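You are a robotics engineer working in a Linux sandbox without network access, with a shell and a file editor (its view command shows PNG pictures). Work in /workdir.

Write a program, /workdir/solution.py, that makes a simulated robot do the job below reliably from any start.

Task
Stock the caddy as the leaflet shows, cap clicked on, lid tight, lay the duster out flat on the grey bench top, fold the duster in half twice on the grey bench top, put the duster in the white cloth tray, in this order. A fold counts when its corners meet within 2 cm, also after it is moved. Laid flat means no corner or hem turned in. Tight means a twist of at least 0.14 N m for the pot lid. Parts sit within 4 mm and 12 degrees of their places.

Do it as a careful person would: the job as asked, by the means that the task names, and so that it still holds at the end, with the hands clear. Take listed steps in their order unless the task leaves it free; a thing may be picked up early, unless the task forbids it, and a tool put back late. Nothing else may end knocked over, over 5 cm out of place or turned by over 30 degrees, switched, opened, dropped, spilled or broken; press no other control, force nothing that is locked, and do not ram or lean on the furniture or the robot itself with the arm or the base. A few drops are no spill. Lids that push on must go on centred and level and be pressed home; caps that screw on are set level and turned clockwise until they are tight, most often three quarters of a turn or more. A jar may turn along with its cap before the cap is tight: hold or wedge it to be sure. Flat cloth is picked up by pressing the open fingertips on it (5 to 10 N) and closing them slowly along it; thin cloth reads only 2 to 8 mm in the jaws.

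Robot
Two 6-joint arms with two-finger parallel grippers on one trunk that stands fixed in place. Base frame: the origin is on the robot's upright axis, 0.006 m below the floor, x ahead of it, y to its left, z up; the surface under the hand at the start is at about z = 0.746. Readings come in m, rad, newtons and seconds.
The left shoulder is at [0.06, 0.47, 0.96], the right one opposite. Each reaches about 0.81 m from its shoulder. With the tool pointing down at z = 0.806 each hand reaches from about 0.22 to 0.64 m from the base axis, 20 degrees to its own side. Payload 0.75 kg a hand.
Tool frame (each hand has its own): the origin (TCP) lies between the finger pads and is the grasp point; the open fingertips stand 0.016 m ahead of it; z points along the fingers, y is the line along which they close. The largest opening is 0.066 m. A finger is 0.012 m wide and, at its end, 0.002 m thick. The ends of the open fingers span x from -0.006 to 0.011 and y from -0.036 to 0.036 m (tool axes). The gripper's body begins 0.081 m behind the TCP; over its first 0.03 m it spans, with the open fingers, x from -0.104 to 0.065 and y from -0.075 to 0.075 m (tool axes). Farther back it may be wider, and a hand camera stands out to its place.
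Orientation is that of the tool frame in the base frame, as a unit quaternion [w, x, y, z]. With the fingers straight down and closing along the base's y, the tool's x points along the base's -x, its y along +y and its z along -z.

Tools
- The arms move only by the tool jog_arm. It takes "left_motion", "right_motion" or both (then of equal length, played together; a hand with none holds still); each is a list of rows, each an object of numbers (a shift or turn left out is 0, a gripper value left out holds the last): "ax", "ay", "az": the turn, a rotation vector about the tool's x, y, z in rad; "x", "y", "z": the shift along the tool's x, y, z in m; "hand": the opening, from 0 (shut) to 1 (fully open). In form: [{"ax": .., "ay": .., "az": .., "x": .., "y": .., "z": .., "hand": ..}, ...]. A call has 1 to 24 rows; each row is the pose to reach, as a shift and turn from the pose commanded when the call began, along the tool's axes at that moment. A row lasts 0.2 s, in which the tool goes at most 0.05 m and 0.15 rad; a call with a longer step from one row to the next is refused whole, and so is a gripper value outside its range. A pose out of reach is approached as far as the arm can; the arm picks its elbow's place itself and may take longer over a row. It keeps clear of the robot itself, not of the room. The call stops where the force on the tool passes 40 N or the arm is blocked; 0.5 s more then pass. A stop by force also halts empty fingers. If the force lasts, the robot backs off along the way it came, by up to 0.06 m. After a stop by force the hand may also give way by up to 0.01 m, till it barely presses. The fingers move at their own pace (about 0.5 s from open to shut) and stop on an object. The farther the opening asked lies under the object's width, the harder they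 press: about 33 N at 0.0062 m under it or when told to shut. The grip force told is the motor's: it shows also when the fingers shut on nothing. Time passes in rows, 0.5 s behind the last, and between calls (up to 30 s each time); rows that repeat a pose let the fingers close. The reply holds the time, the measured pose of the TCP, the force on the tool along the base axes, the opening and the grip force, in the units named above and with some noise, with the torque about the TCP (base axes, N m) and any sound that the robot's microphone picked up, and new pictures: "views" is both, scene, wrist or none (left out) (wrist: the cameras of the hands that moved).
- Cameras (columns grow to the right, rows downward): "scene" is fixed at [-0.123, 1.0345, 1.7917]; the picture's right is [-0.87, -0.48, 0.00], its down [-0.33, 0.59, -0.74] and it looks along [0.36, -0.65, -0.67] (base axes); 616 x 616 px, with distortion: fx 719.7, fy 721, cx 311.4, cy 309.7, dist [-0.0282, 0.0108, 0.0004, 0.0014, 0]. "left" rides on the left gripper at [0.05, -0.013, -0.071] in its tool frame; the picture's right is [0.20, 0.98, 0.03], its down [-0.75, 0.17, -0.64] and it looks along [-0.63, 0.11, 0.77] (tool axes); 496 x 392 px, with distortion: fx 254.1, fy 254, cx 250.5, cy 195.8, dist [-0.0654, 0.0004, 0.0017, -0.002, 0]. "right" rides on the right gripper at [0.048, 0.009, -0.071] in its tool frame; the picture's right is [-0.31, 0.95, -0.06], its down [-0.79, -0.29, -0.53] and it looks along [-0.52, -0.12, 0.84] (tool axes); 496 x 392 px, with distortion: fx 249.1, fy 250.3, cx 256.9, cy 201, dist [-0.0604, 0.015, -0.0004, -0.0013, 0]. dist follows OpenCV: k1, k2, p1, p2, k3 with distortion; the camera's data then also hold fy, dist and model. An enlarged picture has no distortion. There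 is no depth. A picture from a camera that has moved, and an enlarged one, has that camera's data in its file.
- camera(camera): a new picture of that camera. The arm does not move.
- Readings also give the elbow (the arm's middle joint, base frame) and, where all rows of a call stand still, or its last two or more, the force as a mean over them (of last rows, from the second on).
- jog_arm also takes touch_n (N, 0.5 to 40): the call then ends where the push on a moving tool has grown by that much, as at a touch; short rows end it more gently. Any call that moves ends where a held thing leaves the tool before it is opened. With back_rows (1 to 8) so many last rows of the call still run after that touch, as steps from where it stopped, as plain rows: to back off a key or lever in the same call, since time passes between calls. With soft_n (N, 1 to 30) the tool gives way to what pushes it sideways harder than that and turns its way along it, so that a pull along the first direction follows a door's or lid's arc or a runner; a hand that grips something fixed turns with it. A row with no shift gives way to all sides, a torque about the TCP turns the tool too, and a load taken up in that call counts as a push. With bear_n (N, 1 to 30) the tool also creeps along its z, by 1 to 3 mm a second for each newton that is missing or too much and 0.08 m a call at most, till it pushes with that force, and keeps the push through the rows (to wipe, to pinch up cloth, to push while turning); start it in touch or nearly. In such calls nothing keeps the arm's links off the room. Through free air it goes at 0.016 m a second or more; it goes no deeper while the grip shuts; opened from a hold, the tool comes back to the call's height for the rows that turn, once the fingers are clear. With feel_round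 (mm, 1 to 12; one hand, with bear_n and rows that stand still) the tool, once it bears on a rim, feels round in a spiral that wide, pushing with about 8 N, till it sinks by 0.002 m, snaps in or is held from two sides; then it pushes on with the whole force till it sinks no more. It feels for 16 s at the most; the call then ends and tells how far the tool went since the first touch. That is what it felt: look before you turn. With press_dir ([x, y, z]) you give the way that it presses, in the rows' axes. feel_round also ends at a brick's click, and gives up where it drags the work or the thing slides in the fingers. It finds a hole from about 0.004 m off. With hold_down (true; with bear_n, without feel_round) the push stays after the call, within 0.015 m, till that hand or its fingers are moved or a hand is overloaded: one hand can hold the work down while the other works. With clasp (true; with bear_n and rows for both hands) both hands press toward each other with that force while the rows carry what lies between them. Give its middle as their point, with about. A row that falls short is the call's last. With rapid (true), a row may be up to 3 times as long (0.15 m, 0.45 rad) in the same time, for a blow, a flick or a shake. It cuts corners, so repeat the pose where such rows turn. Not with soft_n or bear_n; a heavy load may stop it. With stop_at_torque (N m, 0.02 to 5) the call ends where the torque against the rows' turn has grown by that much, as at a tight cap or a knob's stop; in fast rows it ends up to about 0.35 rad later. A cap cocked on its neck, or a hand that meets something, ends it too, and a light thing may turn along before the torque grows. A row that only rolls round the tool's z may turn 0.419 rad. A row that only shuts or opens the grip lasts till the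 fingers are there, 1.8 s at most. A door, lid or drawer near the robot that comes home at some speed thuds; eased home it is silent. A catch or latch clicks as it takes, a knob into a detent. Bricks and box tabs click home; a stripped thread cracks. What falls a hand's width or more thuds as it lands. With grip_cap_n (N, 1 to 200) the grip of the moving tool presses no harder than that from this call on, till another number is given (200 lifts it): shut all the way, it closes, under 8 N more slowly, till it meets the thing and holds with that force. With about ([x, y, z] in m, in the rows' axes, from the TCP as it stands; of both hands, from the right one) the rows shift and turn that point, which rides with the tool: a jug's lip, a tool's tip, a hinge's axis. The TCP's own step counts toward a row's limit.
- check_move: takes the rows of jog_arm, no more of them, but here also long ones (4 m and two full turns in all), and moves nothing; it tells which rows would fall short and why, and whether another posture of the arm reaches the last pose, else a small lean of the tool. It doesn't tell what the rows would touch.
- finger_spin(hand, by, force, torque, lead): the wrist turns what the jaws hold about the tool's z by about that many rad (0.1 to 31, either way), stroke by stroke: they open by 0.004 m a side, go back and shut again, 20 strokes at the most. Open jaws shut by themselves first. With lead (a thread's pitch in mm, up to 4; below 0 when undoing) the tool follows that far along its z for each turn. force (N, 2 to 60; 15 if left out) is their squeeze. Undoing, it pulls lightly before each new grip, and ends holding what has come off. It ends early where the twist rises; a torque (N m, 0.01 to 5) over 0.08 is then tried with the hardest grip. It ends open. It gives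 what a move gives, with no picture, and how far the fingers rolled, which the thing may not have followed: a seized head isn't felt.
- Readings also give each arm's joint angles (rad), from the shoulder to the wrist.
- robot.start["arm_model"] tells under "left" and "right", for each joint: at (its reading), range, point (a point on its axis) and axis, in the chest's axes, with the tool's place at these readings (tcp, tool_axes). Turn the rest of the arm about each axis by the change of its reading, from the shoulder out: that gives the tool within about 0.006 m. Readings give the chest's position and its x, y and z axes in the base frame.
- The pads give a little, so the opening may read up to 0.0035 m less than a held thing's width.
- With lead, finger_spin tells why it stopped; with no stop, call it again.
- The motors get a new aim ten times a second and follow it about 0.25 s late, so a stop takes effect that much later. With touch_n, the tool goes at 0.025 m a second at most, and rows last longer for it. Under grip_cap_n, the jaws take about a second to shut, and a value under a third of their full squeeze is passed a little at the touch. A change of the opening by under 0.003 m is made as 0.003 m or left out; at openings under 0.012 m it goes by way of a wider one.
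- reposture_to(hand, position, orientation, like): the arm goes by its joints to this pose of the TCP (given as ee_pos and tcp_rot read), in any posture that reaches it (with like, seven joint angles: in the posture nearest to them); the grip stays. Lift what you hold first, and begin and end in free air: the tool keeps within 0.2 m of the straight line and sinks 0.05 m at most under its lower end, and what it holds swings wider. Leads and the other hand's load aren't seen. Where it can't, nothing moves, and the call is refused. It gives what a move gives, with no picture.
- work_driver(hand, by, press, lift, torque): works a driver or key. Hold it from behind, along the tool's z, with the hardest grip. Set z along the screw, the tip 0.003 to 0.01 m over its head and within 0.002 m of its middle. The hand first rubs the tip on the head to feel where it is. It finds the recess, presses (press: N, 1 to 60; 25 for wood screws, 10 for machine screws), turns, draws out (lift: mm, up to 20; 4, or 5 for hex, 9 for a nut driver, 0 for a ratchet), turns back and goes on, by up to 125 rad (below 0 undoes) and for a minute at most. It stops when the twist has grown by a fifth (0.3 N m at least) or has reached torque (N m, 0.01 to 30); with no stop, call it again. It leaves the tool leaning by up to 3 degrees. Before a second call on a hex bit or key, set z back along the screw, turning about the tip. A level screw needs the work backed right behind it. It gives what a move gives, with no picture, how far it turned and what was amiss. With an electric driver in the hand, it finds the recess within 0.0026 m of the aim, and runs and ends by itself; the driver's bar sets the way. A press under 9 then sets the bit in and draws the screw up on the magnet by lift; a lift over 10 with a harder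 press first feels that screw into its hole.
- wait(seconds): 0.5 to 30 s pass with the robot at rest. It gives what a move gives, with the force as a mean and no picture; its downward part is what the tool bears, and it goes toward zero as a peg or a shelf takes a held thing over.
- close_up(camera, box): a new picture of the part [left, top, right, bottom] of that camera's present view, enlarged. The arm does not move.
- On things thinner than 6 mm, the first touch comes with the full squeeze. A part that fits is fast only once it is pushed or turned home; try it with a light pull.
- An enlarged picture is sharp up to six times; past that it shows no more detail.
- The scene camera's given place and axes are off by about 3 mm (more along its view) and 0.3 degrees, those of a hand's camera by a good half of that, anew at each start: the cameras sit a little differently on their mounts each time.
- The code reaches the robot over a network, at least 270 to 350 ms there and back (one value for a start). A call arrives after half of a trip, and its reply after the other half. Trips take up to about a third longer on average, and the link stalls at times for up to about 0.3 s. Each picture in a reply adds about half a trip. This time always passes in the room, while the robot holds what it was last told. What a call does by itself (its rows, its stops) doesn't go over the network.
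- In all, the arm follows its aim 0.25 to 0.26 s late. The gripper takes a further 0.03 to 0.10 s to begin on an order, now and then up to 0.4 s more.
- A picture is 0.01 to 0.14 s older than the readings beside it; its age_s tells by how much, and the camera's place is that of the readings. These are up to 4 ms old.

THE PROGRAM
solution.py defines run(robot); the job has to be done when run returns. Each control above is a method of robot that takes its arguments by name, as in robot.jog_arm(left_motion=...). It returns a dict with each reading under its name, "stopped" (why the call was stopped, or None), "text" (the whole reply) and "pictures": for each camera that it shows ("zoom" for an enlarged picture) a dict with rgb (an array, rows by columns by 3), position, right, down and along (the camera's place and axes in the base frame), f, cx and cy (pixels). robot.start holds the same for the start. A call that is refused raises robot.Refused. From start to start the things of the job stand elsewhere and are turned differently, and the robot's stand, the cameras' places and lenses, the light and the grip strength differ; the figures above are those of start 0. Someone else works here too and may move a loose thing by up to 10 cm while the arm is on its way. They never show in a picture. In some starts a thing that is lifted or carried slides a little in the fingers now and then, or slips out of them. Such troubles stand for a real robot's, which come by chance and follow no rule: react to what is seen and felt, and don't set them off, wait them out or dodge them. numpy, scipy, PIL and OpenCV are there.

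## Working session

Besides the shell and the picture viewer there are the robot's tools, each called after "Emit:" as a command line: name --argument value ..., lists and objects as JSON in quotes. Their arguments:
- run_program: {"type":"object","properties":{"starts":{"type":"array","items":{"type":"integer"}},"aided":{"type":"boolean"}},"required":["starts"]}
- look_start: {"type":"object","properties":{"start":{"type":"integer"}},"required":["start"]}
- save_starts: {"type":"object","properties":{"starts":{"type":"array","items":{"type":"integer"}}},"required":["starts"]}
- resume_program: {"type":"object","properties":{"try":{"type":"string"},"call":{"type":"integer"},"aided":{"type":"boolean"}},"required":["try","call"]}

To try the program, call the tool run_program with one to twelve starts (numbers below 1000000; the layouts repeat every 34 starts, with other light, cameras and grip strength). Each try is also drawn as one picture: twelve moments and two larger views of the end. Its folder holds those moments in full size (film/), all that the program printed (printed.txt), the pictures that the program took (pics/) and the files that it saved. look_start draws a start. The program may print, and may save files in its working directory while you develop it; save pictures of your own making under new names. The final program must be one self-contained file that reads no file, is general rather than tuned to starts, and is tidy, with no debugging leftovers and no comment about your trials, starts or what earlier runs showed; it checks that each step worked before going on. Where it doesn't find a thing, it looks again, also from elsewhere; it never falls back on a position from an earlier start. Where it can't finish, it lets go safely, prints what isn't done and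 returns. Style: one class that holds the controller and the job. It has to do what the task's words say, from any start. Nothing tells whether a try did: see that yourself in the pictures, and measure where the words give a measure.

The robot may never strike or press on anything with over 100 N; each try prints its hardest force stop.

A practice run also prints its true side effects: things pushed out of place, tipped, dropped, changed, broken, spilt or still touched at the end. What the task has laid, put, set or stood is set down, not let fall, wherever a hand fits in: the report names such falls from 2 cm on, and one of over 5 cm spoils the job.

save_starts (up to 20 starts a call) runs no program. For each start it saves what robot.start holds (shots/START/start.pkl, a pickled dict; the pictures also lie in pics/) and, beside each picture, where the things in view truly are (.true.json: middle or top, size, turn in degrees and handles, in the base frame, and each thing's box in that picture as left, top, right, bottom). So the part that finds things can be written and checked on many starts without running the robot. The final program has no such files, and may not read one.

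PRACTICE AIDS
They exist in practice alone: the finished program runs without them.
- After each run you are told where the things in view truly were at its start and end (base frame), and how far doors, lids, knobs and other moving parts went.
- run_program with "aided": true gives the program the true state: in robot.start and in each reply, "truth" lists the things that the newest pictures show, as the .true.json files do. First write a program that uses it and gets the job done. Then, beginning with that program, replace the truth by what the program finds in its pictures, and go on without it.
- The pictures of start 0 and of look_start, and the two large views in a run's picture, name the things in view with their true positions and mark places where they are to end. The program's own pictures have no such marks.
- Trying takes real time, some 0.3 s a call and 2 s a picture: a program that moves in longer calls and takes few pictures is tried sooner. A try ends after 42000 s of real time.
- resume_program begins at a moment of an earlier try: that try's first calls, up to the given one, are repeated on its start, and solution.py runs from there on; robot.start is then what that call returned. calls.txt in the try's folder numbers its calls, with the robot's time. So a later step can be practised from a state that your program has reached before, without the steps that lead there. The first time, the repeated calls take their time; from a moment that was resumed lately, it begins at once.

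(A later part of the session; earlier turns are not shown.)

```bash
cd /workdir && sed -n 58,115p src/20_vision.py; cat src/40_look.py
```

```text
            share = ramp(value, 0.45, 0.62) * ramp(saturation, 0.2, 0.1)
        elif colour == "slate":
            share = ramp(value, 0.08, 0.16) * ramp(value, 1.25, 1.05) * ramp(saturation, 0.3, 0.15)
        else:
            middle, spread, least = HUES[colour]
            saturation = saturation + 0.3 * np.maximum(value - 1.5, 0)
            share = (ramp(np.abs((hue - middle + 180) % 360 - 180), spread + 4, spread - 4)
                     * ramp(saturation, least - 0.07, least + 0.07) * ramp(saturation * value, 0.03, 0.08))
            if colour == "blue":
                share = share * saturation * value
                strong = share[share > 0.15]
                share = np.minimum(share / (np.percentile(strong, 80) if strong.size > 30 else 1.0), 1.2)
        view[colour] = share.astype(np.float32)
    return view[colour]


def level_grid(centre, half, cell):
    """Points on a level square; the first index runs along y, the second along x."""
    steps = np.arange(-round(half / cell), round(half / cell) + 1) * cell
    x, y = np.meshgrid(steps, steps)
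    return np.stack([x, y, 0 * x], -1) + centre


def match_pattern(chart, grid, pattern, half, yaws, allowed=True):
    """For each yaw the best place of a level pattern in a chart: (score, pose), the best first."""
    local = level_grid(np.zeros(3), half, grid[0, 1, 0] - grid[0, 0, 0])
    found = []
    for yaw in yaws:
        x, y, _ = np.moveaxis(local @ about_z(yaw), -1, 0)
        weights = pattern(x, y).astype(np.float32)
        score = cv2.filter2D(chart.astype(np.float32), -1, weights / weights[weights > 0].sum(),
                             borderType=cv2.BORDER_CONSTANT)
        best = np.unravel_index((score + 9 * allowed).argmax(), score.shape)
        found.append((score[best], pose(about_z(yaw), grid[best])))
    return sorted(found, key=lambda entry: -entry[0])


def outside_box(x, y, size):
    return np.maximum(np.abs(x) - size[0] / 2, np.abs(y) - size[1] / 2)


def caddy_pattern(x, y):
    out = outside_box(x, y, CADDY_SIZE)
    holes = np.any([np.hypot(x - a, y - b) < r for a, b, r in HOLES.values()], 0)
    return np.where(holes, -2.0, np.where(out < 0, 1.0, -0.8 * (out < 0.012)))


def slab_pattern(x, y, size):
    out = outside_box(x, y, size)
    return np.where(out < 0, 1.0, -1.0 * (out < 0.2 * min(size[:2])))


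def bench_pattern(x, y):
    out = outside_box(x, y, BENCH_SIZE)
    return np.where(out < 0, 1.0 * (out > -0.06), -1.0 * (out < 0.04) * (y < 0.2))


def line_outline(start, end, colour, step=0.002):
    # ------------------------------------------------------------ cameras

    def camera_frame(self, camera):
        return self.scene_frame if camera == "scene" else self.tool(camera) @ self.mount[camera]

    def wide_pixels(self, camera, points, frame=None):
        """Where points show in a camera's plain picture."""
        wide = self.wide[camera]
        seen = carry(inverse(self.camera_frame(camera) if frame is None else frame), points)
        slopes = np.clip(seen[:, :2] / np.maximum(seen[:, 2:], 1e-3), -1.5, 1.5)
        slopes *= 1 + wide.get("dist", [0.0])[0] * (slopes ** 2).sum(1, keepdims=True)
        return slopes * wide["f"] + [wide["cx"], wide["cy"]]

    def look(self, camera, points=None, margin=6):
        """A new view of a camera: all of it, or enlarged on some points."""
        if points is None:
            picture = self.call("camera", camera=camera)["pictures"][camera]
        else:
            size = np.array(self.wide[camera]["rgb"].shape[1::-1])
            pixels = np.clip(self.wide_pixels(camera, points), 0, size)
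            half = np.clip(np.ptp(pixels, axis=0) / 2 + margin, size / 12, size / 2 - 1)
            middle = np.clip((pixels.min(0) + pixels.max(0)) / 2, half, size - 1 - half)
            box = [int(value) for value in np.r_[middle - half, middle + half]]
            picture = self.call("close_up", camera=camera, box=box)["pictures"]["zoom"]
        grey = self.grey[camera, points is not None]
        if camera == "scene":
            return make_view(picture, self.scene_frame, grey)
        tool = camera_pose(picture) @ inverse(self.told_mount[camera])
        self.q[camera] = self.sharpen(camera, self.q[camera], tool)
        return make_view(picture, self.camera_frame(camera), grey)

    def balance(self, camera, centre):
        """Correct the white balance of a camera's plain and enlarged pictures by the bench round a place."""
        spots = level_grid(centre, 0.22, 0.008).reshape(-1, 3)
        for enlarged in (False, True):
            view = self.look(camera, spots if enlarged else None)
            colours = sample(view["image"], project(view, spots))
            value = colours.mean(1)
            plain = (value > 0.4) & (np.ptp(colours, axis=1) < 0.35 * value)
            if plain.sum() > 60:
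                self.grey[camera, enlarged] *= np.percentile(colours[plain], 60, axis=0)

    def gaze(self, hand):
        """The direction, in tool axes, in which the hand's camera sees past the fingers."""
        tips = unit(TIP * UP - self.mount[hand][:3, 3])
        return about_y(0.2) @ unit(tips * [1, 0, 1])

    def viewing_pose(self, hand, target, rotation, distance):
        return pose(rotation, target - rotation @ (self.gaze(hand) * distance + self.mount[hand][:3, 3]))

    def arm_spine(self, hand, q):
        """Points along an arm, with the radius that it has there."""
        elbow, tool = arm_frames(hand, q + self.zero[hand])
        wrist, body = carry(tool, [[0, 0, -HAND_LENGTH], [-0.02, 0, -0.1]])
        links = [(SHOULDER[hand] - 0.12 * UP, elbow, 0.06), (elbow, wrist, 0.055), (wrist, body, 0.09),
                 (body, tool[:3, 3], 0.045)]
        return np.vstack([np.c_[np.linspace(a, b, 7), np.full(7, radius)] for a, b, radius in links])

    def hidden(self, hand, q, points):
        """The share of some points that an arm would hide from the scene camera."""
        spine = self.arm_spine(hand, q)
        gaps = segment_gap(spine[:, None, :3], self.scene_frame[:3, 3], np.asarray(points)[None])
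        return (gaps < spine[:, 3:]).any(0).mean()

    def resting_posture(self, hand, points=None, away_from=None):
        """A raised posture near the present one that hides little and leaves room for the other arm."""
        options = []
        for inward, reach in itertools.product(np.arange(-1.75, 0.6, 0.25), (0.22, 0.34, 0.46)):
            way = SENSE[hand] * inward
            q = backward(hand, pose(pointing_down(way), SHOULDER[hand] + reach * heading(way) + 0.11 * UP))
            cost = 0.02 * np.abs(q - self.q[hand])[:3].sum()
            if points is not None:
                cost += self.hidden(hand, q, points)
            if away_from is not None:
                spine = self.arm_spine(hand, q)
                cost += 20 * max(0.0, 0.2 - (length(spine[:, None, :3] - away_from).min(1) - spine[:, 3]).min())
            options.append((cost, q))
        return min(options, key=lambda option: option[0])[1]

    # ------------------------------------------------------------ calibration

    def caddy_corners(self, frame=None, margin=0.0):
        frame = self.place["caddy"] if frame is None else frame
        return carry(frame, box_corners(np.array(CADDY_SIZE) + [2 * margin, 2 * margin, 0]))

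    @staticmethod
    def caddy_fits(view, frame, share, least=0.1):
        """Whether the share of the caddy's outline that was found is most of what shows of it."""
        points = carry(frame, np.vstack([edge[0] for edge in caddy_outline(None)]))
        blue = cv2.dilate(tint(view, "blue"), np.ones((5, 5)))
        return share > max(least, 0.6 * (sample(blue, project(view, points)) > 0.4).mean())

    def search_caddy(self):
        """The caddy's pose as the scene camera sees it, with the fit's information, or None."""
        view = self.look("scene")
        grid = level_grid(np.array([0.45, 0.0, self.level + CADDY_SIZE[2]]), 0.9, 0.004)[:, 90:-90]
        chart = sample(np.minimum(tint(view, "blue"), 1), project(view, grid))
        tried, found = [], []
        for _, top in match_pattern(chart, grid, caddy_pattern, 0.125, np.arange(72) * np.pi / 36):
            guess = shifted(top, -CADDY_SIZE[2] * UP)
            if any(np.abs(self.caddy_corners(guess) - corners).max() < 0.05 for corners in tried):
                continue
            tried.append(self.caddy_corners(guess))
            view = self.look("scene", self.caddy_corners(guess, 0.015))
            frame, shares, information = align_caddy(view, guess)
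            self.note('search_caddy', shares, self.caddy_fits(view, frame, shares[0]), frame[:3, 3])  #D
            if shares[0] > 0.55 - 0.04 * len(self.seated) and self.caddy_fits(view, frame, shares[0]) and frame[2, 2] > 0.98:
                found.append((shares[0], frame, information))
            if len(tried) == 4 or shares[0] > 0.8:
                break
        return max(found, key=lambda entry: entry[0])[1:] if found else None

    def move_caddy(self, frame):
        self.place["caddy"] = pose(about_z(bearing(frame[:, 0])), flat(frame[:3, 3]) + self.level * UP)
        for name in self.seated:
            self.place[name] = self.seat(name)

    def refind_caddy(self):
        """Look for the caddy again; gives how far it has moved."""
        before = self.caddy_corners()
        for margin in (0.08, 0.02, 0.16):
            self.park(np.vstack([before, self.caddy_corners(margin=margin)]))
            found = self.search_caddy()
            if found:
                self.move_caddy(found[0])
                view = self.look("scene", self.caddy_corners(margin=0.015))
                self.move_caddy(fit_pose([view], caddy_outline, self.place["caddy"], [0, 0, 0.05, 0.01, 0.01, 0],
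                                         (0.008, 0.004, 0.002, 0.001))[0])
                return length(self.caddy_corners() - before).max()
        raise RuntimeError("the caddy was not found")

    def find_caddy(self):
        """Find the caddy, and level the scene camera and take the bench's height by it."""
        middle = np.array([0.45, 0.1, self.level])
        area = level_grid(middle, 0.5, 0.05)[:, 6:-5].reshape(-1, 3)
        for points in (area, area[area[:, 1] > 0.2], area[area[:, 1] < 0.2]):
            self.park(points)
            self.balance("scene", middle)
            found = self.search_caddy()
            if found:
                break
        else:
            raise RuntimeError("the caddy was not found")
        seen, information = inverse(self.scene_frame) @ found[0], found[1]
        told = camera_pose(self.wide["scene"])
        root = np.linalg.cholesky(information).T

        def unpack(x):
            return told @ nudge(x[:6]), pose(about_z(bearing(found[0][:, 0]) + x[6]), found[0][:3, 3] + x[7:])

        def misfit(x):
            camera, caddy = unpack(x)
            return np.r_[root @ six_of(inverse(camera @ seen) @ caddy), x[:3] / 0.004, x[3:6] / 0.003]

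        self.scene_frame, self.place["caddy"] = unpack(least_squares(misfit, np.zeros(10), x_scale=0.003).x)
        self.level = self.place["caddy"][2, 3]
        self.stocker = self.nearer_hand(self.place["caddy"][:3, 3])

    def find_bench(self):
        view = self.look("scene")
        grid = level_grid(np.array([0.55, 0.0, self.level]), 1.1, 0.01)
        pixels = project(view, grid)
        pale = np.maximum(tint(view, "grey"), ramp(view["hsv"][..., 2], 0.7, 0.9)).astype(np.float32)
        chart = (sample(pale, pixels) - 0.5) * in_picture(view, pixels, 6)
        allowed = (np.abs(grid[..., 0] - 0.55) < 0.25) & (np.abs(grid[..., 1]) < 0.6)
        self.bench = match_pattern(chart, grid, bench_pattern, 0.75, np.arange(-2.5, -0.6, 0.025), allowed)[0][1]

    def bench_margin(self, spots):
        """How far places lie inside the bench's edges."""
        x, y, _ = np.moveaxis(carry(inverse(self.bench), spots), -1, 0)
        return np.minimum(-outside_box(x, y, BENCH_SIZE) - 0.01, spots[..., 0] - PLATFORM_EDGE - 0.04)

    def calibration_postures(self, hand, count):
        """Raised postures, as unlike each other as can be, from which the hand sees the caddy."""
        random = np.random.default_rng(0)
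        target = carry(self.place["caddy"], CADDY_SIZE[2] * UP)
        way, far = bearing(target - SHOULDER[hand]), length(flat(target - SHOULDER[hand]))
        blocker = self.arm_spine(OTHER[hand], self.q[OTHER[hand]])
        options = []
        for _ in range(2500):
            rotation = pointing_down(way + random.uniform(-1.7, 1.7), random.uniform(0, 1.2),
                                     way + random.uniform(-2.2, 2.2))
            tool = self.viewing_pose(hand, target, rotation, random.uniform(0.3, max(0.5, far - 0.2)))
            q = self.posture(hand, tool)
            eye = carry(tool, self.mount[hand][:3, 3])
            if (joint_room(q) > 0.12 and abs(q[3]) < 1.3 and abs(q[5]) < 1.9 and unit(eye - target)[2] > 0.42
                    and self.clearance(hand, q) > 0.07 and tool[2, 3] > self.level + 0.21
                    and (segment_gap(blocker[:, :3], eye, target) > blocker[:, 3] + 0.05).all()):
                options.append(q)
        if len(options) < count:
            return []
        options = np.array(options)
        spread = options * [2.0, 2.0, 1.5, 1.0, 1.5, 0.8]
        chosen = [length(options - self.q[hand]).argmin()]
        while len(chosen) < count:
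            chosen.append(length(spread[:, None] - spread[chosen]).min(1).argmax())
        tour = [chosen.pop(0)]
        while chosen:
            tour.append(chosen.pop(np.abs(options[chosen] - options[tour[-1]]).max(1).argmin()))
        return options[tour]

    def calibrate(self, hand):
        """Find how an arm stands, where its joints' zeros lie and how its camera sits."""
        mount, sightings = self.told_mount[hand], []
        spread = np.array([0.005, 0.005, 0.02, 0.008, 0.008, 0.004, 0.008, 0.008, 0.05, 0.04, 0.05,
                           0.002, 0.002, 0.002, 0.0015, 0.0015, 0.002])

        def adopt(x):
            x = x * spread
            self.stand[hand] = shifted(hinge(turn(x[:3]), SHOULDER[hand]), x[3:6])
            self.zero[hand], self.mount[hand] = np.r_[0.0, x[6:11]], mount @ nudge(x[11:])

        def misfit(x):
            adopt(x)
            return np.concatenate([root @ six_of(inverse(self.tool(hand, q) @ self.mount[hand] @ seen) @ caddy)
                                   for q, seen, root, caddy in sightings] + [x])

        x = np.zeros(len(spread))
        adopt(x)
        for q in self.calibration_postures(hand, 7):
            self.travel(hand, q)
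            if len(sightings) < 2:
                self.balance(hand, self.place["caddy"][:3, 3] - 0.1 * EX)
            view = self.look(hand, self.caddy_corners(), 14 if len(sightings) > 1 else 34)
            frame, shares, information = align_caddy(view, self.place["caddy"])
            self.note('calib', hand, shares, (frame - self.place["caddy"])[:3, 3] * 1000)  #D
            if shares[0] > 0.55:
                doubt = np.linalg.inv(information) + np.diag([5e-4] * 3 + [2e-4] * 3) ** 2
                sightings.append((self.q[hand], inverse(view["frame"]) @ frame,
                                  np.linalg.cholesky(np.linalg.inv(doubt)).T, self.place["caddy"]))
                x = least_squares(misfit, x, loss="soft_l1", f_scale=3.0, max_nfev=12).x
                adopt(x)
        self.note('calibrated', hand, len(sightings), np.degrees(self.zero[hand]), x, np.abs(misfit(x)[:-17]).max(initial=0))  #D
        return len(sightings) >= 4
```

```bash
cd /workdir && cat src/50_find.py src/90_job.py dev/harness.py dev/util.py build.py tmp/y1.py
```

```text
    # ------------------------------------------------------------ finding things

    def work_area(self, cell):
        spots = level_grid(np.array([0.48, 0.0, self.level]), 0.85, cell).reshape(-1, 3)
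        reach = np.min([length(flat(spots - SHOULDER[hand])) for hand in HANDS], 0)
        return spots[(reach < 0.86) & (spots[:, 0] > 0.1)]

    def extent(self, name, frame=None, margin=0.0):
        """The corners of a box round a thing."""
        frame = self.place[name] if frame is None else frame
        if name == "leaflet":
            return carry(frame, box_corners((LEAFLET_WIDTH + 2 * margin, 0.146 + 2 * margin, 0.27)) + [0, 0.073, 0])
        size = BOXES[name] if name in BOXES else (2 * RADIUS[name], 2 * RADIUS[name], HEIGHT[name])
        return carry(frame, box_corners(np.array(size) + [2 * margin, 2 * margin, 0]))

    def on_leaflet(self, view, points):
        """Whether points show against the leaflet, whose prints look like the things."""
        if "leaflet" not in self.place:
            return np.zeros(len(points), bool)
        local = inverse(self.place["leaflet"])
        eye, points = carry(local, view["eye"]), carry(local, points)
        normal = np.cross(EX, unit(LEAFLET_RISE))
        hits = eye + (points - eye) * (eye @ normal / np.maximum((eye - points) @ normal, 1e-6))[:, None]
        return (np.abs(hits[:, 0]) < LEAFLET_WIDTH / 2) & (hits[:, 2] > 0) & (points @ normal < 0.01)

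    def guesses(self, name, view, centres):
        """Likely poses of a thing that stands on the bench."""
        outline = outline_of(name)
        if name == "leaflet":
            probe = np.array([0.03, -0.13, 0.06])
        else:
            probe = self.extent(name, np.eye(4))[0, 2] * (0.32 if name in ("can", "oil") else 1.0) * UP
            centres = centres[~self.on_leaflet(view, centres + probe) & (self.bench_margin(centres) > 0)]
            if name in BOXES and "duster" in self.place:
                centres = centres[length(centres - self.place["duster"][:3, 3]) > 0.13]
        colour = cv2.dilate(tint(view, outline(EX + UP)[0][2]), np.ones((3, 3) if name in BANDS else (25, 25)))
        front = RADIUS[name] * unit(flat(view["eye"] - centres)) if name in ("can", "oil") else 0.0
        centres = centres[sample(colour, project(view, centres + probe + front)) > 0.15]
        if name == "oil":
            unlike_cap = cv2.erode(np.maximum(view["hsv"][..., 2] - 0.3, 2 * view["hsv"][..., 1:].prod(-1)), np.ones((3, 3)))
            centres = centres[sample(unlike_cap, project(view, centres + 0.078 * UP)) < 0.3]
        if not len(centres):
            return []
        if name in BANDS:
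            return likely_poses(view, outline, centres, [0.0], 0.003)
        if name == "leaflet":
            return likely_poses(view, outline, centres, np.arange(-2.5, -0.6, 0.1), 0.008)
        size = BOXES[name]
        grid = level_grid(centres.mean(0) + 0.8 * probe, np.abs(centres - centres.mean(0)).max() + size[0], 0.005)
        chart = sample(np.minimum(tint(view, outline(UP)[0][2]), 1), project(view, grid))
        chart *= ~self.on_leaflet(view, grid.reshape(-1, 3)).reshape(chart.shape)
        allowed, found = np.zeros(chart.shape, bool), []
        allowed[tuple(np.round((centres - grid[0, 0])[:, 1::-1] / 0.005).astype(int).T)] = True
        for _ in range(3):
            score, top = match_pattern(chart, grid, lambda x, y: slab_pattern(x, y, size), 0.7 * max(size) + 0.02,
                                       np.arange(0, np.pi, 0.1), allowed)[0]
            found.append((score, shifted(top, -0.8 * probe)))
            chart *= length(grid - top[:3, 3]) > 0.7 * max(size)
        return found

    def confirm(self, name, camera, guess, doubt=0.02):
        """Look closely where a thing is thought to stand; gives how well it fits, and its pose."""
        view = self.look(camera, self.extent(name, guess, doubt))
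        found = self.guesses(name, view, level_grid(guess[:3, 3], doubt, 0.002 if name in BANDS else 0.005).reshape(-1, 3))
        if not found:
            return 0.0, guess
        small = name in BANDS
        frame, shares, _ = fit_pose([view], outline_of(name), found[0][1], [0, 0, 0.1 * (not small), 0.01, 0.01, 0],
                                    (0.004, 0.002, 0.001) if small else (0.012, 0.007, 0.004))
        self.note('confirm', name, camera, found[0][0], shares[0], frame[:3, 3] * 1000, np.degrees(bearing(frame[:, 0])), self.miss(name, frame))  #D
        self.draw(view, outline_of(name), frame, name)  #D
        return (shares[0] if small else found[0][0]), frame

    def search_duster(self, view):
        grid = level_grid(np.array([0.48, 0.0, self.level + 0.015]), 0.85, 0.005)
        chart = sample(tint(view, "cloth"), project(view, grid)) * (self.bench_margin(grid) > -0.02)
        chart = cv2.GaussianBlur(chart * ~self.on_leaflet(view, grid.reshape(-1, 3)).reshape(chart.shape), (0, 0), 11)
        self.note('duster', chart.max(), self.miss('duster', pose(np.eye(3), grid.reshape(-1, 3)[chart.argmax()])))  #D
        if chart.max() > 0.55:
            self.place["duster"] = pose(self.bench[:3, :3], grid.reshape(-1, 3)[chart.argmax()] - 0.015 * UP)

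    def shows_other(self, name, view, frame):
        """Whether a thing at this pose would show where another of a like colour is known to be."""
        line = self.extent(name, frame).mean(0) - view["eye"]
        points = view["eye"] + np.outer((self.level + np.linspace(0, 0.08, 17) - view["eye"][2]) / line[2], line)
        return any(distance_to(other, self.place[other], points).min() < 0.003
                   for group in LOOK_ALIKES if name in group for other in group if other != name and other in self.place)

    def search(self, name, camera, view):
        """Look for a thing all over a view, and note its place if it is there."""
        if name == "duster":
            return self.search_duster(view)
        guesses = [(score * (0.55 if self.shows_other(name, view, guess) else 1.0), guess)
                   for score, guess in self.guesses(name, view, self.work_area(0.004 if name in BANDS else 0.008))]
        best = (0.0, None)
        for score, guess in sorted(guesses, key=lambda entry: -entry[0])[:3]:
            if score > {"oil": 0.3}.get(name, 0.4 if name in BANDS else 0.25) and best[0] < 0.72:
                best = max(best, self.confirm(name, camera, guess), key=lambda entry: entry[0])
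                self.note('   first', score)  #D
        least = {"pot": 0.7, "can": 0.55, "oil": 0.55}.get(name, 0.6 if name in BANDS else 0.3)
        if best[0] > least - 0.04 * min(self.mishaps, 4):
            self.place[name] = best[1]

    def hover(self, hand, target, distance, yaw=0.0, lean=0.0):
        """Bring a hand's camera over a place, as nearly from above as the arm allows."""
        for more in np.arange(0, 1.3, 0.1):
            way = bearing(target - SHOULDER[hand])
            q = self.posture(hand, self.viewing_pose(hand, target, pointing_down(way + yaw, lean + more, way),
                                                     distance * (1 + 0.4 * more)))
            if joint_room(q) > 0.05 and self.clearance(hand, q) > 0.03:
                self.travel(hand, q, OPENING)
                return True
        return False

    def nearer_hand(self, place):
        return min(HANDS, key=lambda hand: length(place - SHOULDER[hand]))

    def outlooks(self, near):
        """Ever new views of the bench, as (camera, view), beginning near a place."""
        area = self.work_area(0.05)
        area = area[(self.bench_margin(area) > 0) & (area[:, 0] < 0.72)]
        nearness = 0.12 + np.exp(-(length(area - near) / 0.25) ** 2)
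        self.park(np.repeat(area, np.round(8 * nearness).astype(int), 0))
        yield "scene", self.look("scene")
        spot = near
        for count in itertools.count():
            hand = self.nearer_hand(spot)
            if not self.held[hand] and self.hover(hand, spot, 0.34, 0.6 * (count % 3 - 1)):
                yield hand, self.look(hand)
            nearness *= 1 - 0.9 * np.exp(-(length(area - spot) / 0.17) ** 2)
            spot = area[(np.exp(-(length(area[:, None] - area) / 0.12) ** 2) @ nearness).argmax()]
            if count > 30:
                return

    def survey(self, names, near, limit=9):
        """Look for things that stand on the bench until all are found."""
        for name in names:
            self.place.pop(name, None)
        for camera, view in itertools.islice(self.outlooks(near), limit):
            for name in names:
                if name not in self.place:
                    self.search(name, camera, view)
            if all(name in self.place for name in names):
                break

    def track_rest(self, views, anew=False):
        """Correct the tool rest's place if it shows in some close views."""
        if "rest" not in self.place:
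            return
        guesses, outline = [self.place["rest"]], outline_of("rest")
        centres = level_grid(guesses[0][:3, 3], 0.055, 0.005).reshape(-1, 3)
        guesses += [likely_poses(view, outline, centres, np.arange(0, np.pi, 0.07), 0.003)[0][1] for view in views if anew]
        score, frame = max((polish(views, outline, guess, [0, 0, 0.08, 0.005, 0.007, 0], 0 * UP) for guess in guesses),
                           key=lambda entry: entry[0])
        self.note('rest', score, self.miss('rest', frame), np.degrees(bearing(frame[:, 0])))  #D
        if score > 0.3:
            self.place["rest"] = frame

    def find_bars(self, names, near):
        """Look from two sides for bars that lie near a place."""
        hand, views = self.nearer_hand(near), []
        centre = flat(near) + (self.level + 0.014) * UP
        for yaw in (-0.7, 0.7):
            if self.hover(hand, centre, 0.31, yaw + 0.3 * np.sin(2 * self.mishaps)):
                views.append(self.look(hand, centre + 0.17 * heading(np.arange(8) * np.pi / 4)))
        for name in names if views else ():
            guesses = [frame for view in views for score, frame in lying_poses(view, name, centre, 0.14) if score > 0.2]
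            score, frame = max((polish(views, outline_of(name), guess, [0.06, 0.06, 0.1, 0.003, 0.006, 0.003],
                                       0.05 * UP) for guess in guesses), key=lambda entry: entry[0], default=(0, None))
            self.note('bar', name, score, frame is not None and self.miss(name, frame))  #D
            if score > {"brush": 0.28, "rod": 0.33, "stone": 0.46}[name]:
                lowest = carry(frame, [0.02 * UP, 0.08 * UP])[:, 2].min() - RADIUS[name]
                self.place[name] = shifted(frame, max(0.0, self.level - lowest) * UP)
        if views:
            self.track_rest(views, anew=True)

    # ------------------------------------------------------------ the job

    def recover(self):
        """After a mishap: note what the hands have lost, and raise them."""
        self.call("wait", seconds=1.0)
        for hand in HANDS:
            if self.held[hand] and not self.holds(hand, self.held[hand][0]):
                self.lost[self.held[hand][0]] = flat(self.load_pose(hand)[:3, 3]) + self.level * UP
                self.held[hand] = None
            if not self.held[hand]:
                self.set_jaws(hand, self.width(hand) + 0.012)
            tool = self.tool(hand)
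            tips = carry(tool, TIPS)
            if tips[2] < self.level + 0.15:
                self.slide(hand, self.within_reach(hand, tool[:3, :3], flat(tips) + (self.level + 0.17) * UP))
        if "caddy" in self.lost:
            self.refind_caddy()
            del self.lost["caddy"]

    def achieve(self, step, *arguments, tries=8):
        """Do a step, again if something goes wrong."""
        for self.mishaps in range(tries):
            try:
                if self.mishaps:
                    self.recover()
                return step(*arguments)
            except (RuntimeError, self.robot.Refused) as error:
                self.note('FAILED', step.__name__, arguments, error)  #D
                trouble = error
        raise RuntimeError(trouble)

    def prepare(self):
        """Find the things and calibrate the arms."""
        self.find_caddy()
        self.find_bench()
        self.survey(STANDING, self.bench[:3, 3], 1)
        for hand in (OTHER[self.stocker], self.stocker):
            self.travel(OTHER[hand], self.resting_posture(OTHER[hand], away_from=self.caddy_corners() + 0.2 * UP))
            if not self.calibrate(hand):
                raise RuntimeError(f"the {hand} hand's camera doesn't see the caddy")
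        if self.refind_caddy() > 0.004:
            raise RuntimeError("the caddy was moved")
        missing = [name for name in STANDING if name not in self.place]
        if missing:
            self.survey(missing, self.place["caddy"][:3, 3] / 2 + self.bench[:3, 3] / 2 - 0.1 * EX, 8)

    def locate(self, name):
        """Find a thing whose place is not known."""
        near = self.lost.get(name, self.bench[:3, 3])
        if name in BARS:
            if name not in self.lost and "rest" not in self.place:
                self.locate("rest")
            near = self.lost.pop(name, None)
            self.find_bars([bar for bar in BARS if bar not in self.seated],
                           self.place["rest"][:3, 3] if near is None else near)
        else:
            self.survey([name], near)
        if name not in self.place:
            raise RuntimeError(f"the {name} was not found")

    def stock(self, name):
        hand, helper = self.stocker, OTHER[self.stocker]
        for _ in range(8):
            if name in self.seated:
                return self.check_seat(hand, name)
            if self.held[hand]:
                self.fit_in(hand)
            elif self.held[helper]:
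                (self.hand_over if name in BARS else self.put_aside)(helper)
            elif name in self.place:
                (self.fetch_bar if name in BARS else self.fetch)(name)
            else:
                self.locate(name)
        raise RuntimeError(f"the {name} is not in its place")
import pickle, time, os, traceback
np.set_printoptions(suppress=True, linewidth=220, precision=2)
TRUE = dict(caddy='care caddy', can='spray can', pot='grease pot', oil='oil bottle', brush='wire brush', rod='brass rod', stone='polishing stone', cap='can cap', lid='pot lid', duster='duster', tray='white cloth tray', rest='tool rest', bench='grey bench top', leaflet='leaflet')
class Dev(Job):
    def __init__(self, robot, state=None):
        self.log = []; self.n = 0; self.truth = {t['name']: t for t in robot.start.get('truth', [])}; self.t0 = time.time()
        if state is None: Job.__init__(self, robot)
        else:
            self.__dict__.update(pickle.load(open(state, 'rb'))); self.robot = robot; self.now.update(robot.start); self.__dict__.setdefault('going', {h: np.zeros(6) for h in HANDS}); self.__dict__.setdefault('lost', {}); self.stocker = 'left'; self.__dict__.setdefault('mishaps', 0); self.__dict__.setdefault('lid_turn', 0); self.grey = {(c, z): self.grey.get((c, z), self.grey.get(c)).copy() for c in self.wide for z in (False, True)}
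    def call(self, control, **k):
        t = time.time(); aim = {h: self.aim[h].copy() for h in HANDS}
        r = Job.call(self, control, **k); self.n += 1
        self.truth.update({t['name']: t for t in r.get('truth', [])})
        e = dict(n=self.n, control=control, args=k, reply={a: b for a, b in r.items() if a != 'pictures'}, real=time.time() - t, aim=aim, tool={h: self.tool(h) for h in HANDS}, q=dict(self.q))
        if 'camera' in k: e['frame'] = self.camera_frame(k['camera']); e['grey'] = self.grey[k['camera'], control == 'close_up'].copy()
        self.log.append(e)
        extra = [l for l in r['text'].split('\n') if not l.startswith(('time', 'left_', 'right_', 'chest', 'left joints', 'right joints', 'stops so far', 'stopped in')) and 'stops so far' not in l and 'of its own' not in l and l.strip() not in ('', 'taken')]
        if extra or r['stopped']: self.note('   >>', control, r['stopped'], '|', ' / '.join(extra))
        return r
    def note(self, *a):
        with open('notes.txt', 'a') as f: print(f"[{self.n} {self.now.get('time')}]", *[round(float(x), 4) if isinstance(x, (float, np.floating)) else x for x in a], file=f)
    def mark(self, name):
        d = {k: v for k, v in self.__dict__.items() if k not in ('robot', 'log', 't0')}; d['now'] = {k: v for k, v in self.now.items() if k != 'pictures'}
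        pickle.dump(d, open(f'state_{self.n}_{name}.pkl', 'wb')); self.note('MARK', name, 'real', round(time.time() - self.t0), 'cpu', round(time.process_time()))
    def true(self, name):
        t = self.truth.get(TRUE[name]) or self.truth.get('cloth tray' if name == 'tray' else '')
        return t
    def adopt_truth(self, names=('can','pot','oil','cap','lid','tray','rest','leaflet')):
        c = self.true('caddy'); self.off = self.place['caddy'][:3, 3] - (np.array(c['centre']) - [0, 0, .015])
        for n in names:
            t = self.truth.get('cloth tray') if n == 'tray' else self.true(n)
            if t is None: continue
            p = np.array(t['centre']) + self.off; p[2] = self.level; R = about_z(np.radians(t.get('yaw', 0)))
            if n == 'leaflet': p = p - R @ [0, .085, 0]
            self.place[n] = pose(R, p)
    def to_true(self):
        c = self.caddy0; return pose(about_z(np.radians(c[0]['yaw'])), np.array(c[0]['centre']) - [0, 0, .015]) @ inverse(c[1])
    def miss(self, name, frame):
        if not hasattr(self, 'caddy0'): self.caddy0 = (self.true('caddy'), self.place['caddy'])
        t = self.truth.get('cloth tray') if name == 'tray' else self.true(name)
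        if not t or not self.caddy0[0]: return ''
        c = np.array(t['centre']); mine = carry(self.to_true(), self.extent(name, frame).mean(0))
        return 'vs truth', ((mine - c) * 1000).round(1).tolist(), t.get('yaw'), t.get('tilt')
    def draw(self, view, outline, frame, tag):
        im = (view['image'] * 150).clip(0, 255).astype(np.uint8)[..., ::-1].copy()
        for o, f in zip(*((outline, frame) if isinstance(outline, list) else ([outline], [frame]))):
            for e in o(carry(inverse(f), view['eye'])):
                for p in project(view, carry(f, e[0])): cv2.circle(im, tuple(int(v) for v in np.clip(p, -9, 9999) + .5), 1, (255, 0, 255), -1)
        cv2.imwrite(f'fit_{self.n:03d}_{len(os.listdir(".")):03d}_{tag}.jpg', im)
    def done(self): pickle.dump(self.log, open('log.pkl', 'wb'))
def run(robot):
    job = Dev(robot, globals().get('STATE'))
    try: experiment(job)
    except Exception: job.note(traceback.format_exc()); print(traceback.format_exc()[-600:])
    finally: job.done()
import sys,glob,json,pickle;sys.path[:0]=['/workdir/dev','/workdir/tmp']
from lib import *
from mont import mont
def views(run):
    """call number -> (view loader, log entry)"""
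    run=sorted(glob.glob(f'/workdir/runs/{run}*'),key=len)[0];log=pickle.load(open(run+'/log.pkl','rb'))
    fs=sorted(glob.glob(run+'/pics/*.png'),key=lambda f:int(f.split('/')[-1].split('_')[0]));ls=[l for l in log if l['control'] in('camera','close_up')]
    fs=fs[len(fs)-len(ls):]
    return {l['n']:(f,l) for f,l in zip(fs,ls)}
def load(e):
    f,l=e;p=json.load(open(f[:-3]+'json'));p['rgb']=cv2.imread(f)[...,::-1];return make_view(p,l['frame'],l['grey'])
def state(run,name=''):
    run=sorted(glob.glob(f'/workdir/runs/{run}*'),key=len)[0];f=sorted(glob.glob(f'{run}/state_*{name}.pkl'),key=lambda f:int(f.split('state_')[1].split('_')[0]))[-1]
    j=Dev.__new__(Dev);j.__dict__.update(pickle.load(open(f,'rb')));j.note=print;return j
def bgr(im): return (im*150).clip(0,255).astype(np.uint8)[...,::-1].copy()
def topdown(v,c,half=.25,cell=.001): return bgr(sample(v['image'],project(v,level_grid(np.array(c),half,cell)[::-1,::-1].transpose(1,0,2))))
"""Join the source parts into solution.py; with an experiment file, add the development harness."""
import sys,glob,re
parts=''.join(open(f).read() for f in sorted(glob.glob('/workdir/src/[0-9]*.py')))
if len(sys.argv)>1:
    text=parts+'\n'+open('/workdir/dev/harness.py').read()
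    open('/workdir/dev/lib.py','w').write(text)
    if sys.argv[1]!='-': open('/workdir/solution.py','w').write(text+'\n'+open(sys.argv[1]).read())
else:
    open('/workdir/solution.py','w').write(''.join(l for l in parts.splitlines(True) if not l.rstrip().endswith('#D')))
def experiment(j):
    j.achieve(j.prepare,tries=3);j.mark('cal')
    for n in SEATS:
        j.achieve(j.stock,n,tries=5);j.mark(n)
        if n=='lid': j.achieve(j.tighten_lid,tries=2);j.mark('tight')
    j.park(j.caddy_corners());j.look('scene',j.caddy_corners(margin=.05)+.04*UP);j.mark('stocked')
```

```bash
cd /workdir && sed -n 1,300p src/60_stock.py
```

```text
    # ------------------------------------------------------------ planning holds

    def ease(self, hand, tool, width, skip, load=None, rises=(0.02, 0.045, 0.075), least=0.0005):
        """How good a pose is that is reached from above: the more, the better; None if it won't do."""
        q = self.posture(hand, tool)
        if joint_room(q) < -0.07 or carry(tool, hand_points(width))[:, 2].min() < self.level - 0.003:
            return None
        way = [q] + [self.posture(hand, shifted(tool, rise * UP)) for rise in rises]
        room = min(map(joint_room, way))
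        gap = min(self.clearance(hand, p, width, (*skip, "bench", "duster"), load) for p in way)
        if gap < least or room < -0.07 or np.abs(way[-1] - q).max() > 0.8:
            return None
        return (min(gap, 0.015) * 50 + min(room, 0.2) + 15 * min(room, 0.0) - 0.08 * (abs(q[3]) + abs(q[5]))
                - 2 * max(0.0, 0.95 - q[2]))

    def best_hold(self, hand, load):
        """The best way to take a thing with a given grip: (ease, tool pose, opening) or None."""
        name, grip = load
        frame, count = self.place[name], BARS[name][0] * 2 if name in BARS else 32
        outward = bearing(frame[:3, :3].T @ (frame[:3, 3] - SHOULDER[hand])) * (name not in BARS)
        tools = [frame @ pose(about_z(outward + roll), 0) @ inverse(grip) for roll in np.arange(count) * 2 * np.pi / count]
        tools = [tool for tool in tools if abs(tool[2, 1]) < 0.3 and tool[2, 2] < 0]
        if name in BARS:
            tools = [tool for tool in tools
                     if self.clearance(hand, self.posture(hand, tool), 2 * RADIUS[name], ("duster", *BARS)) > 0.002]
        to_duster = self.place.get("duster", frame)[:3, 3] - frame[:3, 3]
        shunned = 0.7 * unit(to_duster) * (length(to_duster) < 0.14)
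        for play in (0.016, 0.01, 0.007):
            width = 2 * RADIUS[name] + play
            options = [(ease - abs(tool[2, 1]) - abs(tool[:3, 1] @ shunned) + 40 * play, tool, width) for tool in tools
                       for ease in [self.ease(hand, tool, width, (name,))] if ease is not None]
            if options:
                return max(options, key=lambda option: option[0])
        return None

    def best_placing(self, hand, load, goal, skip=()):
        """The best tool pose that gives a held thing a pose, turned about the upright at will."""
        name, grip = load
        options = []
        for yaw in np.arange(32) * np.pi / 16:
            tool = hinge(about_z(yaw), carry(goal, HEIGHT[name] / 2 * UP)) @ goal @ inverse(grip)
            ease = self.ease(hand, tool, 2 * RADIUS[name] + 0.008, skip, load)
            if ease is not None:
                options.append((ease + 0.2 * (name == "stone" and abs(np.sin(2 * yaw)) < 0.1), tool))
        return max(options, key=lambda option: option[0], default=None)

    def best_carry(self, hand, name, goal, skip, grips):
        """Of some (cost, grip), the one that best suits a thing's place and its goal: (ease, grip) or None."""
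        random, options = np.random.default_rng(self.mishaps), []
        for cost, grip in grips:
            hold = self.best_hold(hand, (name, grip))
            placing = hold and (goal is None and (0.0,) or self.best_placing(hand, (name, grip), goal, skip))
            if placing:
                options.append((hold[0] + placing[0] - cost + 0.07 * self.mishaps * random.normal(), grip))
        return max(options, key=lambda option: option[0], default=None)

    def seat(self, name, height=None):
        """A part's pose in the caddy, or at another height over it."""
        hole, home = SEATS[name][:2]
        return self.place["caddy"] @ pose(np.eye(3), [*HOLES[hole][:2], home if height is None else height])

    def waysides(self, name, near, mover):
        """Poses on the bench with room for a thing, in reach of the hands that need it, the best first."""
        spots = self.work_area(0.02)
        room = np.min([distance_to(other, frame, spots + 0.008 * UP)
                       for other, frame in self.place.items() if other != name], 0) - 0.035 * (name in BARS)
        reach = np.array([length(flat(spots - SHOULDER[hand])) for hand in (HANDS if name in BARS else (mover, self.stocker))])
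        cost = 0.5 * length(flat(spots - near)) - 4 * np.minimum(room, 0.08) + np.abs(reach - 0.5).sum(0)
        good = (room > 0.04) & (reach.min(0) > 0.3) & (reach.max(0) < 0.68) & (self.bench_margin(spots) > 0.05)
        stances = [np.eye(4)]
        if name in BARS:
            stances = [pose(about_y(way * np.pi / 2), [-way * HEIGHT[name] / 2, 0, RADIUS[name] + 0.002]) for way in (-1, 1)]
        return [shifted(stance, spot) for spot in spots[good][np.argsort(cost[good])][:60:6] for stance in stances]

    # ------------------------------------------------------------ picking and placing

    def load_pose(self, hand):
        return self.tool(hand) @ self.held[hand][1]

    def holds(self, hand, name):
        return -0.007 < self.width(hand) - 2 * RADIUS[name] < 0.005 and self.now[hand + "_grasp_force"] > 8

    def sight(self, hand, name):
        """Correct a thing's place by a close look from the hand; gives how far it was off."""
        guess, middle = self.place[name], HEIGHT[name] / 2 * UP
        if name in BARS:
            view = self.look(hand, self.extent(name, margin=0.03))
            score, frame = polish([view], outline_of(name), guess, [0.015, 0.04, 0.05, 0.003, 0.001, 0.003], middle)
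            self.track_rest([view])
            self.note('sight', name, score, self.miss(name, frame)); self.draw(view, [outline_of(name), outline_of('rest')], [frame, self.place['rest']], name)  #D
        else:
            score, frame = self.confirm(name, hand, guess, 0.012)
        if score < (0.4 if name == "stone" else 0.25):
            self.lost[name] = self.place.pop(name)[:3, 3]
            raise RuntimeError(f"the {name} is not where it was")
        self.place[name] = frame
        return length(carry(frame, middle) - carry(guess, middle))

    def close_on(self, hand, name, frame):
        """Shut the jaws on a thing that has this pose, which they centre between them."""
        self.play({hand: [self.aim[hand]] * 3}, {hand: np.array([2 * RADIUS[name] + 0.002, 2 * RADIUS[name] - 0.003, 0.0])})
        self.note('closed', hand, name, self.width(hand))  #D
        if not self.holds(hand, name):
            raise RuntimeError(f"the jaws missed the {name}")
        grip = inverse(self.tool(hand)) @ frame
        pinched = carry(grip, carry(inverse(grip), PADS) * UP)
        self.held[hand] = (name, shifted(hinge(swing(grip[:3, 2], grip[:3, 2] * [1, 0, 1]), pinched) @ grip,
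                                         -pinched * EY))

    def sees(self, hand, tool, name):
        """Whether a hand at this pose has a thing's foot in its camera's picture."""
        pixel = self.wide_pixels(hand, self.place[name][None, :3, 3], tool @ self.mount[hand])[0]
        return name in BARS or (pixel > 25).all() and (pixel + 25 < self.wide[hand]["rgb"].shape[1::-1]).all()

    def pick(self, hand, name, grip):
        tool = self.best_hold(hand, (name, grip))[1]
        rise = self.extent(name)[:, 2].max() - carry(tool, TIPS)[2] + 0.025
        lookouts = [shifted(tool, (rise + more) * UP - back * flat(tool[:3, 2]))
                    for more in (0.01, 0.05, 0.1) for back in (0.0, 0.04, 0.08, 0.12, 0.18)]
        lookout = next((lookout for lookout in lookouts if self.sees(hand, lookout, name)
                        and self.clearance(hand, self.posture(hand, lookout), skip=("duster",)) > 0.003), lookouts[0])
        self.travel(hand, self.posture(hand, lookout), OPENING)
        self.sight(hand, name)
        hold = self.best_hold(hand, (name, grip))
        if not hold:
            raise RuntimeError(f"the {name} can't be taken this way")
        _, tool, width = hold
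        if np.abs(self.posture(hand, tool) - self.q[hand]).max() > 0.8:
            self.travel(hand, self.posture(hand, shifted(tool, rise * UP)))
        self.slide(hand, shifted(tool, (rise - 0.012) * UP), width=width)
        if name not in BARS and self.sees(hand, self.tool(hand), name) and self.sight(hand, name) > 0.004:
            raise RuntimeError(f"the {name} has moved")
        self.approach(hand, tool, (0.007,))
        self.slide(hand, tool, touching=True)
        self.note('pick', name, (self.tool(hand) - tool)[:3, 3] * 1000, 'lean', np.arccos(-tool[2, 2]), 'play', width - 2 * RADIUS[name], 'room', joint_room(self.q[hand]))  #D
        self.lost[name] = self.extent(name).mean(0)
        del self.place[name]
        if self.tool(hand)[2, 3] > tool[2, 3] + 0.005:
            raise RuntimeError(f"the fingers don't get round the {name}")
        self.close_on(hand, name, tool @ grip)
        self.slide(hand, shifted(tool, 0.045 * UP), 0.012)

    def put_aside(self, hand):
        """Set the load down on the bench where it can be taken better, and draw the hand back."""
        name = self.held[hand][0]
        placings = (self.best_placing(hand, self.held[hand], goal)
                    for goal in self.waysides(name, self.load_pose(hand)[:3, 3], hand))
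        _, tool = next(filter(None, placings), (0, None))
        if tool is None:
            raise RuntimeError(f"there is no room to set the {name} down")
        self.travel(hand, self.posture(hand, shifted(tool, 0.045 * UP)))
        self.approach(hand, tool, (0.008,))
        self.slide(hand, shifted(tool, -0.003 * UP), 0.005, touching=True)
        self.place[name] = self.load_pose(hand)
        if name not in BARS:
            self.place[name] = pose(np.eye(3), flat(self.place[name][:3, 3]) + self.level * UP)
        self.let_go(hand)
        if name in BARS:
            self.lost[name] = self.extent(name, self.place.pop(name)).mean(0)

    def let_go(self, hand):
        name = self.held[hand][0]
        rise = self.extent(name, self.load_pose(hand))[:, 2].max() - carry(self.tool(hand), TIPS)[2] + 0.035
        self.set_jaws(hand, 2 * RADIUS[name] + 0.009)
        self.held[hand] = None
        self.slide(hand, shifted(self.tool(hand), rise * UP))

    def meeting(self, giver, grip):
        """Tool poses of giver and taker at which a bar passes into the taker's grip."""
        taker, (name, given) = OTHER[giver], self.held[giver]
        random, options = np.random.default_rng(0), []
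        for _ in range(700):
            spot = np.array([random.uniform(0.34, 0.44), random.uniform(-0.1, 0.1), self.level + random.uniform(0.07, 0.22)])
            rotation = (about_z(SENSE[giver] * np.pi / 2 + random.uniform(-0.7, 0.7)) @ about_y(random.uniform(0.6, 1.1))
                        @ about_z(random.uniform(-0.6, 0.6)))
            frame = pose(rotation, spot - 0.06 * rotation[:, 2])
            sides = BARS[name][0]
            tools = {giver: min((frame @ pose(about_z(flip), 0) @ inverse(given) for flip in (0, np.pi)), key=lambda tool: tool[2, 2]),
                     taker: frame @ pose(about_z(random.integers(sides) * 2 * np.pi / sides), 0) @ inverse(grip)}
            postures = {hand: self.posture(hand, tools[hand]) for hand in HANDS}
            room = min(*map(joint_room, postures.values()), joint_room(self.posture(taker, shifted(tools[taker], 0.06 * frame[:3, 2]))))
            if room > 0.1:
                first, second = (carry(tool, hand_points(0.03)[hand_points(0.03)[:, 2] < -0.03]) for tool in tools.values())
                gap = min(length(first[:, None] - second).min(), *(self.clearance(hand, postures[hand]) for hand in HANDS))
                options.append((min(room, 0.4) + 30 * min(gap, 0.04) + 60 * min(gap, 0.025) - 2 * spot[2]
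                                - 0.05 * sum(abs(q[3]) + abs(q[5]) for q in postures.values()), tools))
        if not options:
            raise RuntimeError("the hands can't meet")
        return max(options, key=lambda option: option[0])[1]

    def hand_over(self, giver):
        """Pass a bar that one hand holds across to the other, which takes it by its upper end."""
        taker, name = OTHER[giver], self.held[giver][0]
        grips = [grip_of(GRIP_AT[name], lean) for lean in LEANS]
        placings = [self.best_placing(taker, (name, grip), self.seat(name), ("caddy",)) for grip in grips]
        grip = grips[np.argmax([placing[0] - 0.1 * rank if placing else -9 for rank, placing in enumerate(placings)])]
        tools = self.meeting(giver, grip)
        relation = inverse(tools[giver] @ self.held[giver][1]) @ tools[taker]
        self.travel(giver, self.posture(giver, tools[giver]))
        frame = self.load_pose(giver)
        start = shifted(frame @ relation, 0.06 * frame[:3, 2])
        self.follow({taker: self.route(taker, self.posture(taker, shifted(start, 0.04 * flat(frame[:3, 2]))))
                     + self.straight_path(taker, shifted(start, 0.04 * flat(frame[:3, 2])), start)}, {taker: 0.04})
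        views = [self.look(hand, self.extent(name, frame, 0.01)) for hand in HANDS]
        score, seen = self.fit_load(views, name, frame, carry(inverse(self.held[giver][1]), PADS) * UP)
        self.note('meet', score, (inverse(frame) @ seen)[:3, 3] * 1000, np.degrees(turn_vector((inverse(frame) @ seen)[:3, :3])), self.miss(name, seen))  #D
        for view in views: self.draw(view, outline_of(name), seen, 'meet_' + name)  #D
        tool = (seen if score > 0.2 else frame) @ relation
        self.approach(taker, tool, (0.045, 0.012, 0.0), -frame[:3, 2])
        self.close_on(taker, name, tool @ grip)
        self.held[giver] = None
        self.set_jaws(giver, 0.034)
        self.slide(giver, self.tool(giver) @ pose(np.eye(3), -0.05 * UP))
        spine = self.arm_spine(taker, self.q[taker])[:, :3]
        self.follow({giver: self.route(giver, self.resting_posture(giver, self.caddy_corners(), spine))})

    @staticmethod
    def fit_load(views, name, guess, pivot):
        """The pose of a held part, which may have slid or swung between the pads: (score, pose)."""
        outline, spread = outline_of(name, True), [0.015, 0.05, 0.05 * (name in BARS), 0.002, 0.0012, 0.003]
        rolls = (0.0, np.pi / 6) if name == "rod" else (0.0,)
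        options = [polish(views, outline, guess @ pose(about_z(roll), 0), spread, pivot) for roll in rolls]
        slides = np.array([guess @ shifted(hinge(about_y(pitch), pivot), [x, 0, z]) for pitch, x, z in itertools.product(
            sorted(np.arange(-14, 15) * 0.06, key=abs), np.arange(-3, 4) * 0.003, np.arange(-6, 7) * 0.003)])
        scores = np.mean([agreement(view, outline, slides, 0.002) for view in views], 0)
        score, frame = polish(views, outline, slides[scores.argmax()], spread, pivot)
        return max(options + [(score - 0.04, frame)], key=lambda entry: entry[0])

    def drag(self, name, way):
        """Draw a low thing that can't be taken along the bench, with the fingertips on its top."""
        corners = self.extent(name)
        top = corners.mean(0) + (RADIUS[name] * UP if name in BARS else HEIGHT[name] / 2 * UP + 0.004 * unit(way))
        hand = self.nearer_hand(top)
        tool = self.within_reach(hand, pointing_down(bearing(top - SHOULDER[hand])), top)
        if top[2] > self.level + 0.05 or joint_room(self.posture(hand, tool)) < -0.07:
            raise RuntimeError(f"the {name} is out of reach")
        self.travel(hand, self.posture(hand, shifted(tool, 0.04 * UP)), 0.0)
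        self.approach(hand, tool, (0.015, 0.004))
        self.lost[name] = self.place.pop(name)[:3, 3] * UP + flat(top) + way
        path = [self.posture(hand, shifted(tool, part * way)) for part in np.r_[0, 0, np.linspace(0, 1, 10)]]
        self.play({hand: self.lead(hand, path) + self.strain(hand, path[0], 3.5)})
        self.note('dragged', name, (self.tool(hand) - tool)[:3, 3] * 1000, self.force(hand), np.arccos(-tool[2, 2]))  #D
        self.slide(hand, shifted(tool, way + 0.05 * UP))

    def fetch_bar(self, name):
        """Take a bar by its side, if possible with the hand that passes it on."""
        grips = [(20 * lower + 0.5 * abs(abs(lean) - 1.57) + 90 * ahead, grip_of(LOW_GRIP_AT[name] - lower, lean, ahead))
                 for lower in (0.0, 0.01, 0.02) for lean in (1.57, 1.35, 1.85, 2.15, -1.57, -1.85)
                 for ahead in (-0.004, -0.001, 0.0025)]
        frames = [self.place[name], self.place[name] @ pose(about_y(np.pi), HEIGHT[name] * UP)][:1 if name == "brush" else 2]
        for hand in (OTHER[self.stocker], self.stocker):
            options = []
            for frame in frames:
                self.place[name] = frame
                options += [(*option, frame) for option in [self.best_carry(hand, name, None, (), grips)] if option]
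            if options:
                _, grip, self.place[name] = max(options, key=lambda option: option[0])
                self.note('grip', name, carry(inverse(grip), PADS) * 1000, grip[:3, 2])  #D
                return self.pick(hand, name, grip)
        middle, across = self.extent(name).mean(0), unit(np.cross(self.place[name][:3, 2], UP))
        self.drag(name, 0.03 * max((across, -across), key=lambda way: min(
            self.bench_margin(middle + 0.02 * way) - 0.03,
            *(distance_to(other, frame, middle + 0.02 * way) for other, frame in self.place.items() if other != name))))

    def fetch(self, name):
        """Take a round part into the stocking hand, or else so that it can be put within its reach."""
        grips = [(0.12 * rank, grip_of(GRIP_AT[name], lean)) for rank, lean in enumerate(LEANS)]
        option = self.best_carry(self.stocker, name, self.seat(name), ("caddy", SEATS[name][0]), grips[:-1])
        if option:
            return self.pick(self.stocker, name, option[1])
        grips += [(1.2 + 100 * ahead, grip_of(min(GRIP_AT[name] + 0.007, HEIGHT[name] - 0.002), lean, ahead))
                  for ahead in (0.003, 0.006) for lean in (0.85, 0.92, 1.0)]
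        for hand in (self.stocker, OTHER[self.stocker]):
            possible = [entry for entry in grips if self.best_hold(hand, (name, entry[1]))]
            for goal in self.waysides(name, self.place[name][:3, 3], hand):
                option = self.best_carry(hand, name, goal, (), possible)
                if option:
                    self.pick(hand, name, option[1])
                    return self.put_aside(hand)
        place = self.place[name][:3, 3]
        self.drag(name, 0.04 * unit(flat(SHOULDER[self.nearer_hand(place)] - place)))

    # ------------------------------------------------------------ stocking

    def track_caddy(self, view):
        """Correct the caddy's place by a hand's close view, or failing that by the scene camera."""
        for view in itertools.chain([view], map(self.look, ["scene"], [self.caddy_corners(margin=0.04)])):
            for reach, angle in [(0.005, 0.0), (0.014, 0.0), (0.014, -0.15), (0.014, -0.3)]:
                guess = hinge(about_z(angle), self.seat("pot")[:3, 3]) @ self.place["caddy"]
                frame, shares, _ = fit_pose([view], caddy_outline, guess, np.array([0, 0, 5, 1, 1, 0]) * reach,
                                            np.geomspace(reach, 0.001, 6))
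                self.note('track', shares, self.caddy_fits(view, frame, shares[0], 8 * reach), (frame - self.place["caddy"])[:3, 3] * 1000, self.miss("caddy", frame))  #D
                if self.caddy_fits(view, frame, shares[0], 8 * reach):
                    return self.move_caddy(frame)
            self.draw(view, caddy_outline, frame, 'track')  #D
        self.lost["caddy"] = self.place["caddy"][:3, 3]
        raise RuntimeError("the caddy is not where it was")

    def check_load(self, hand):
```

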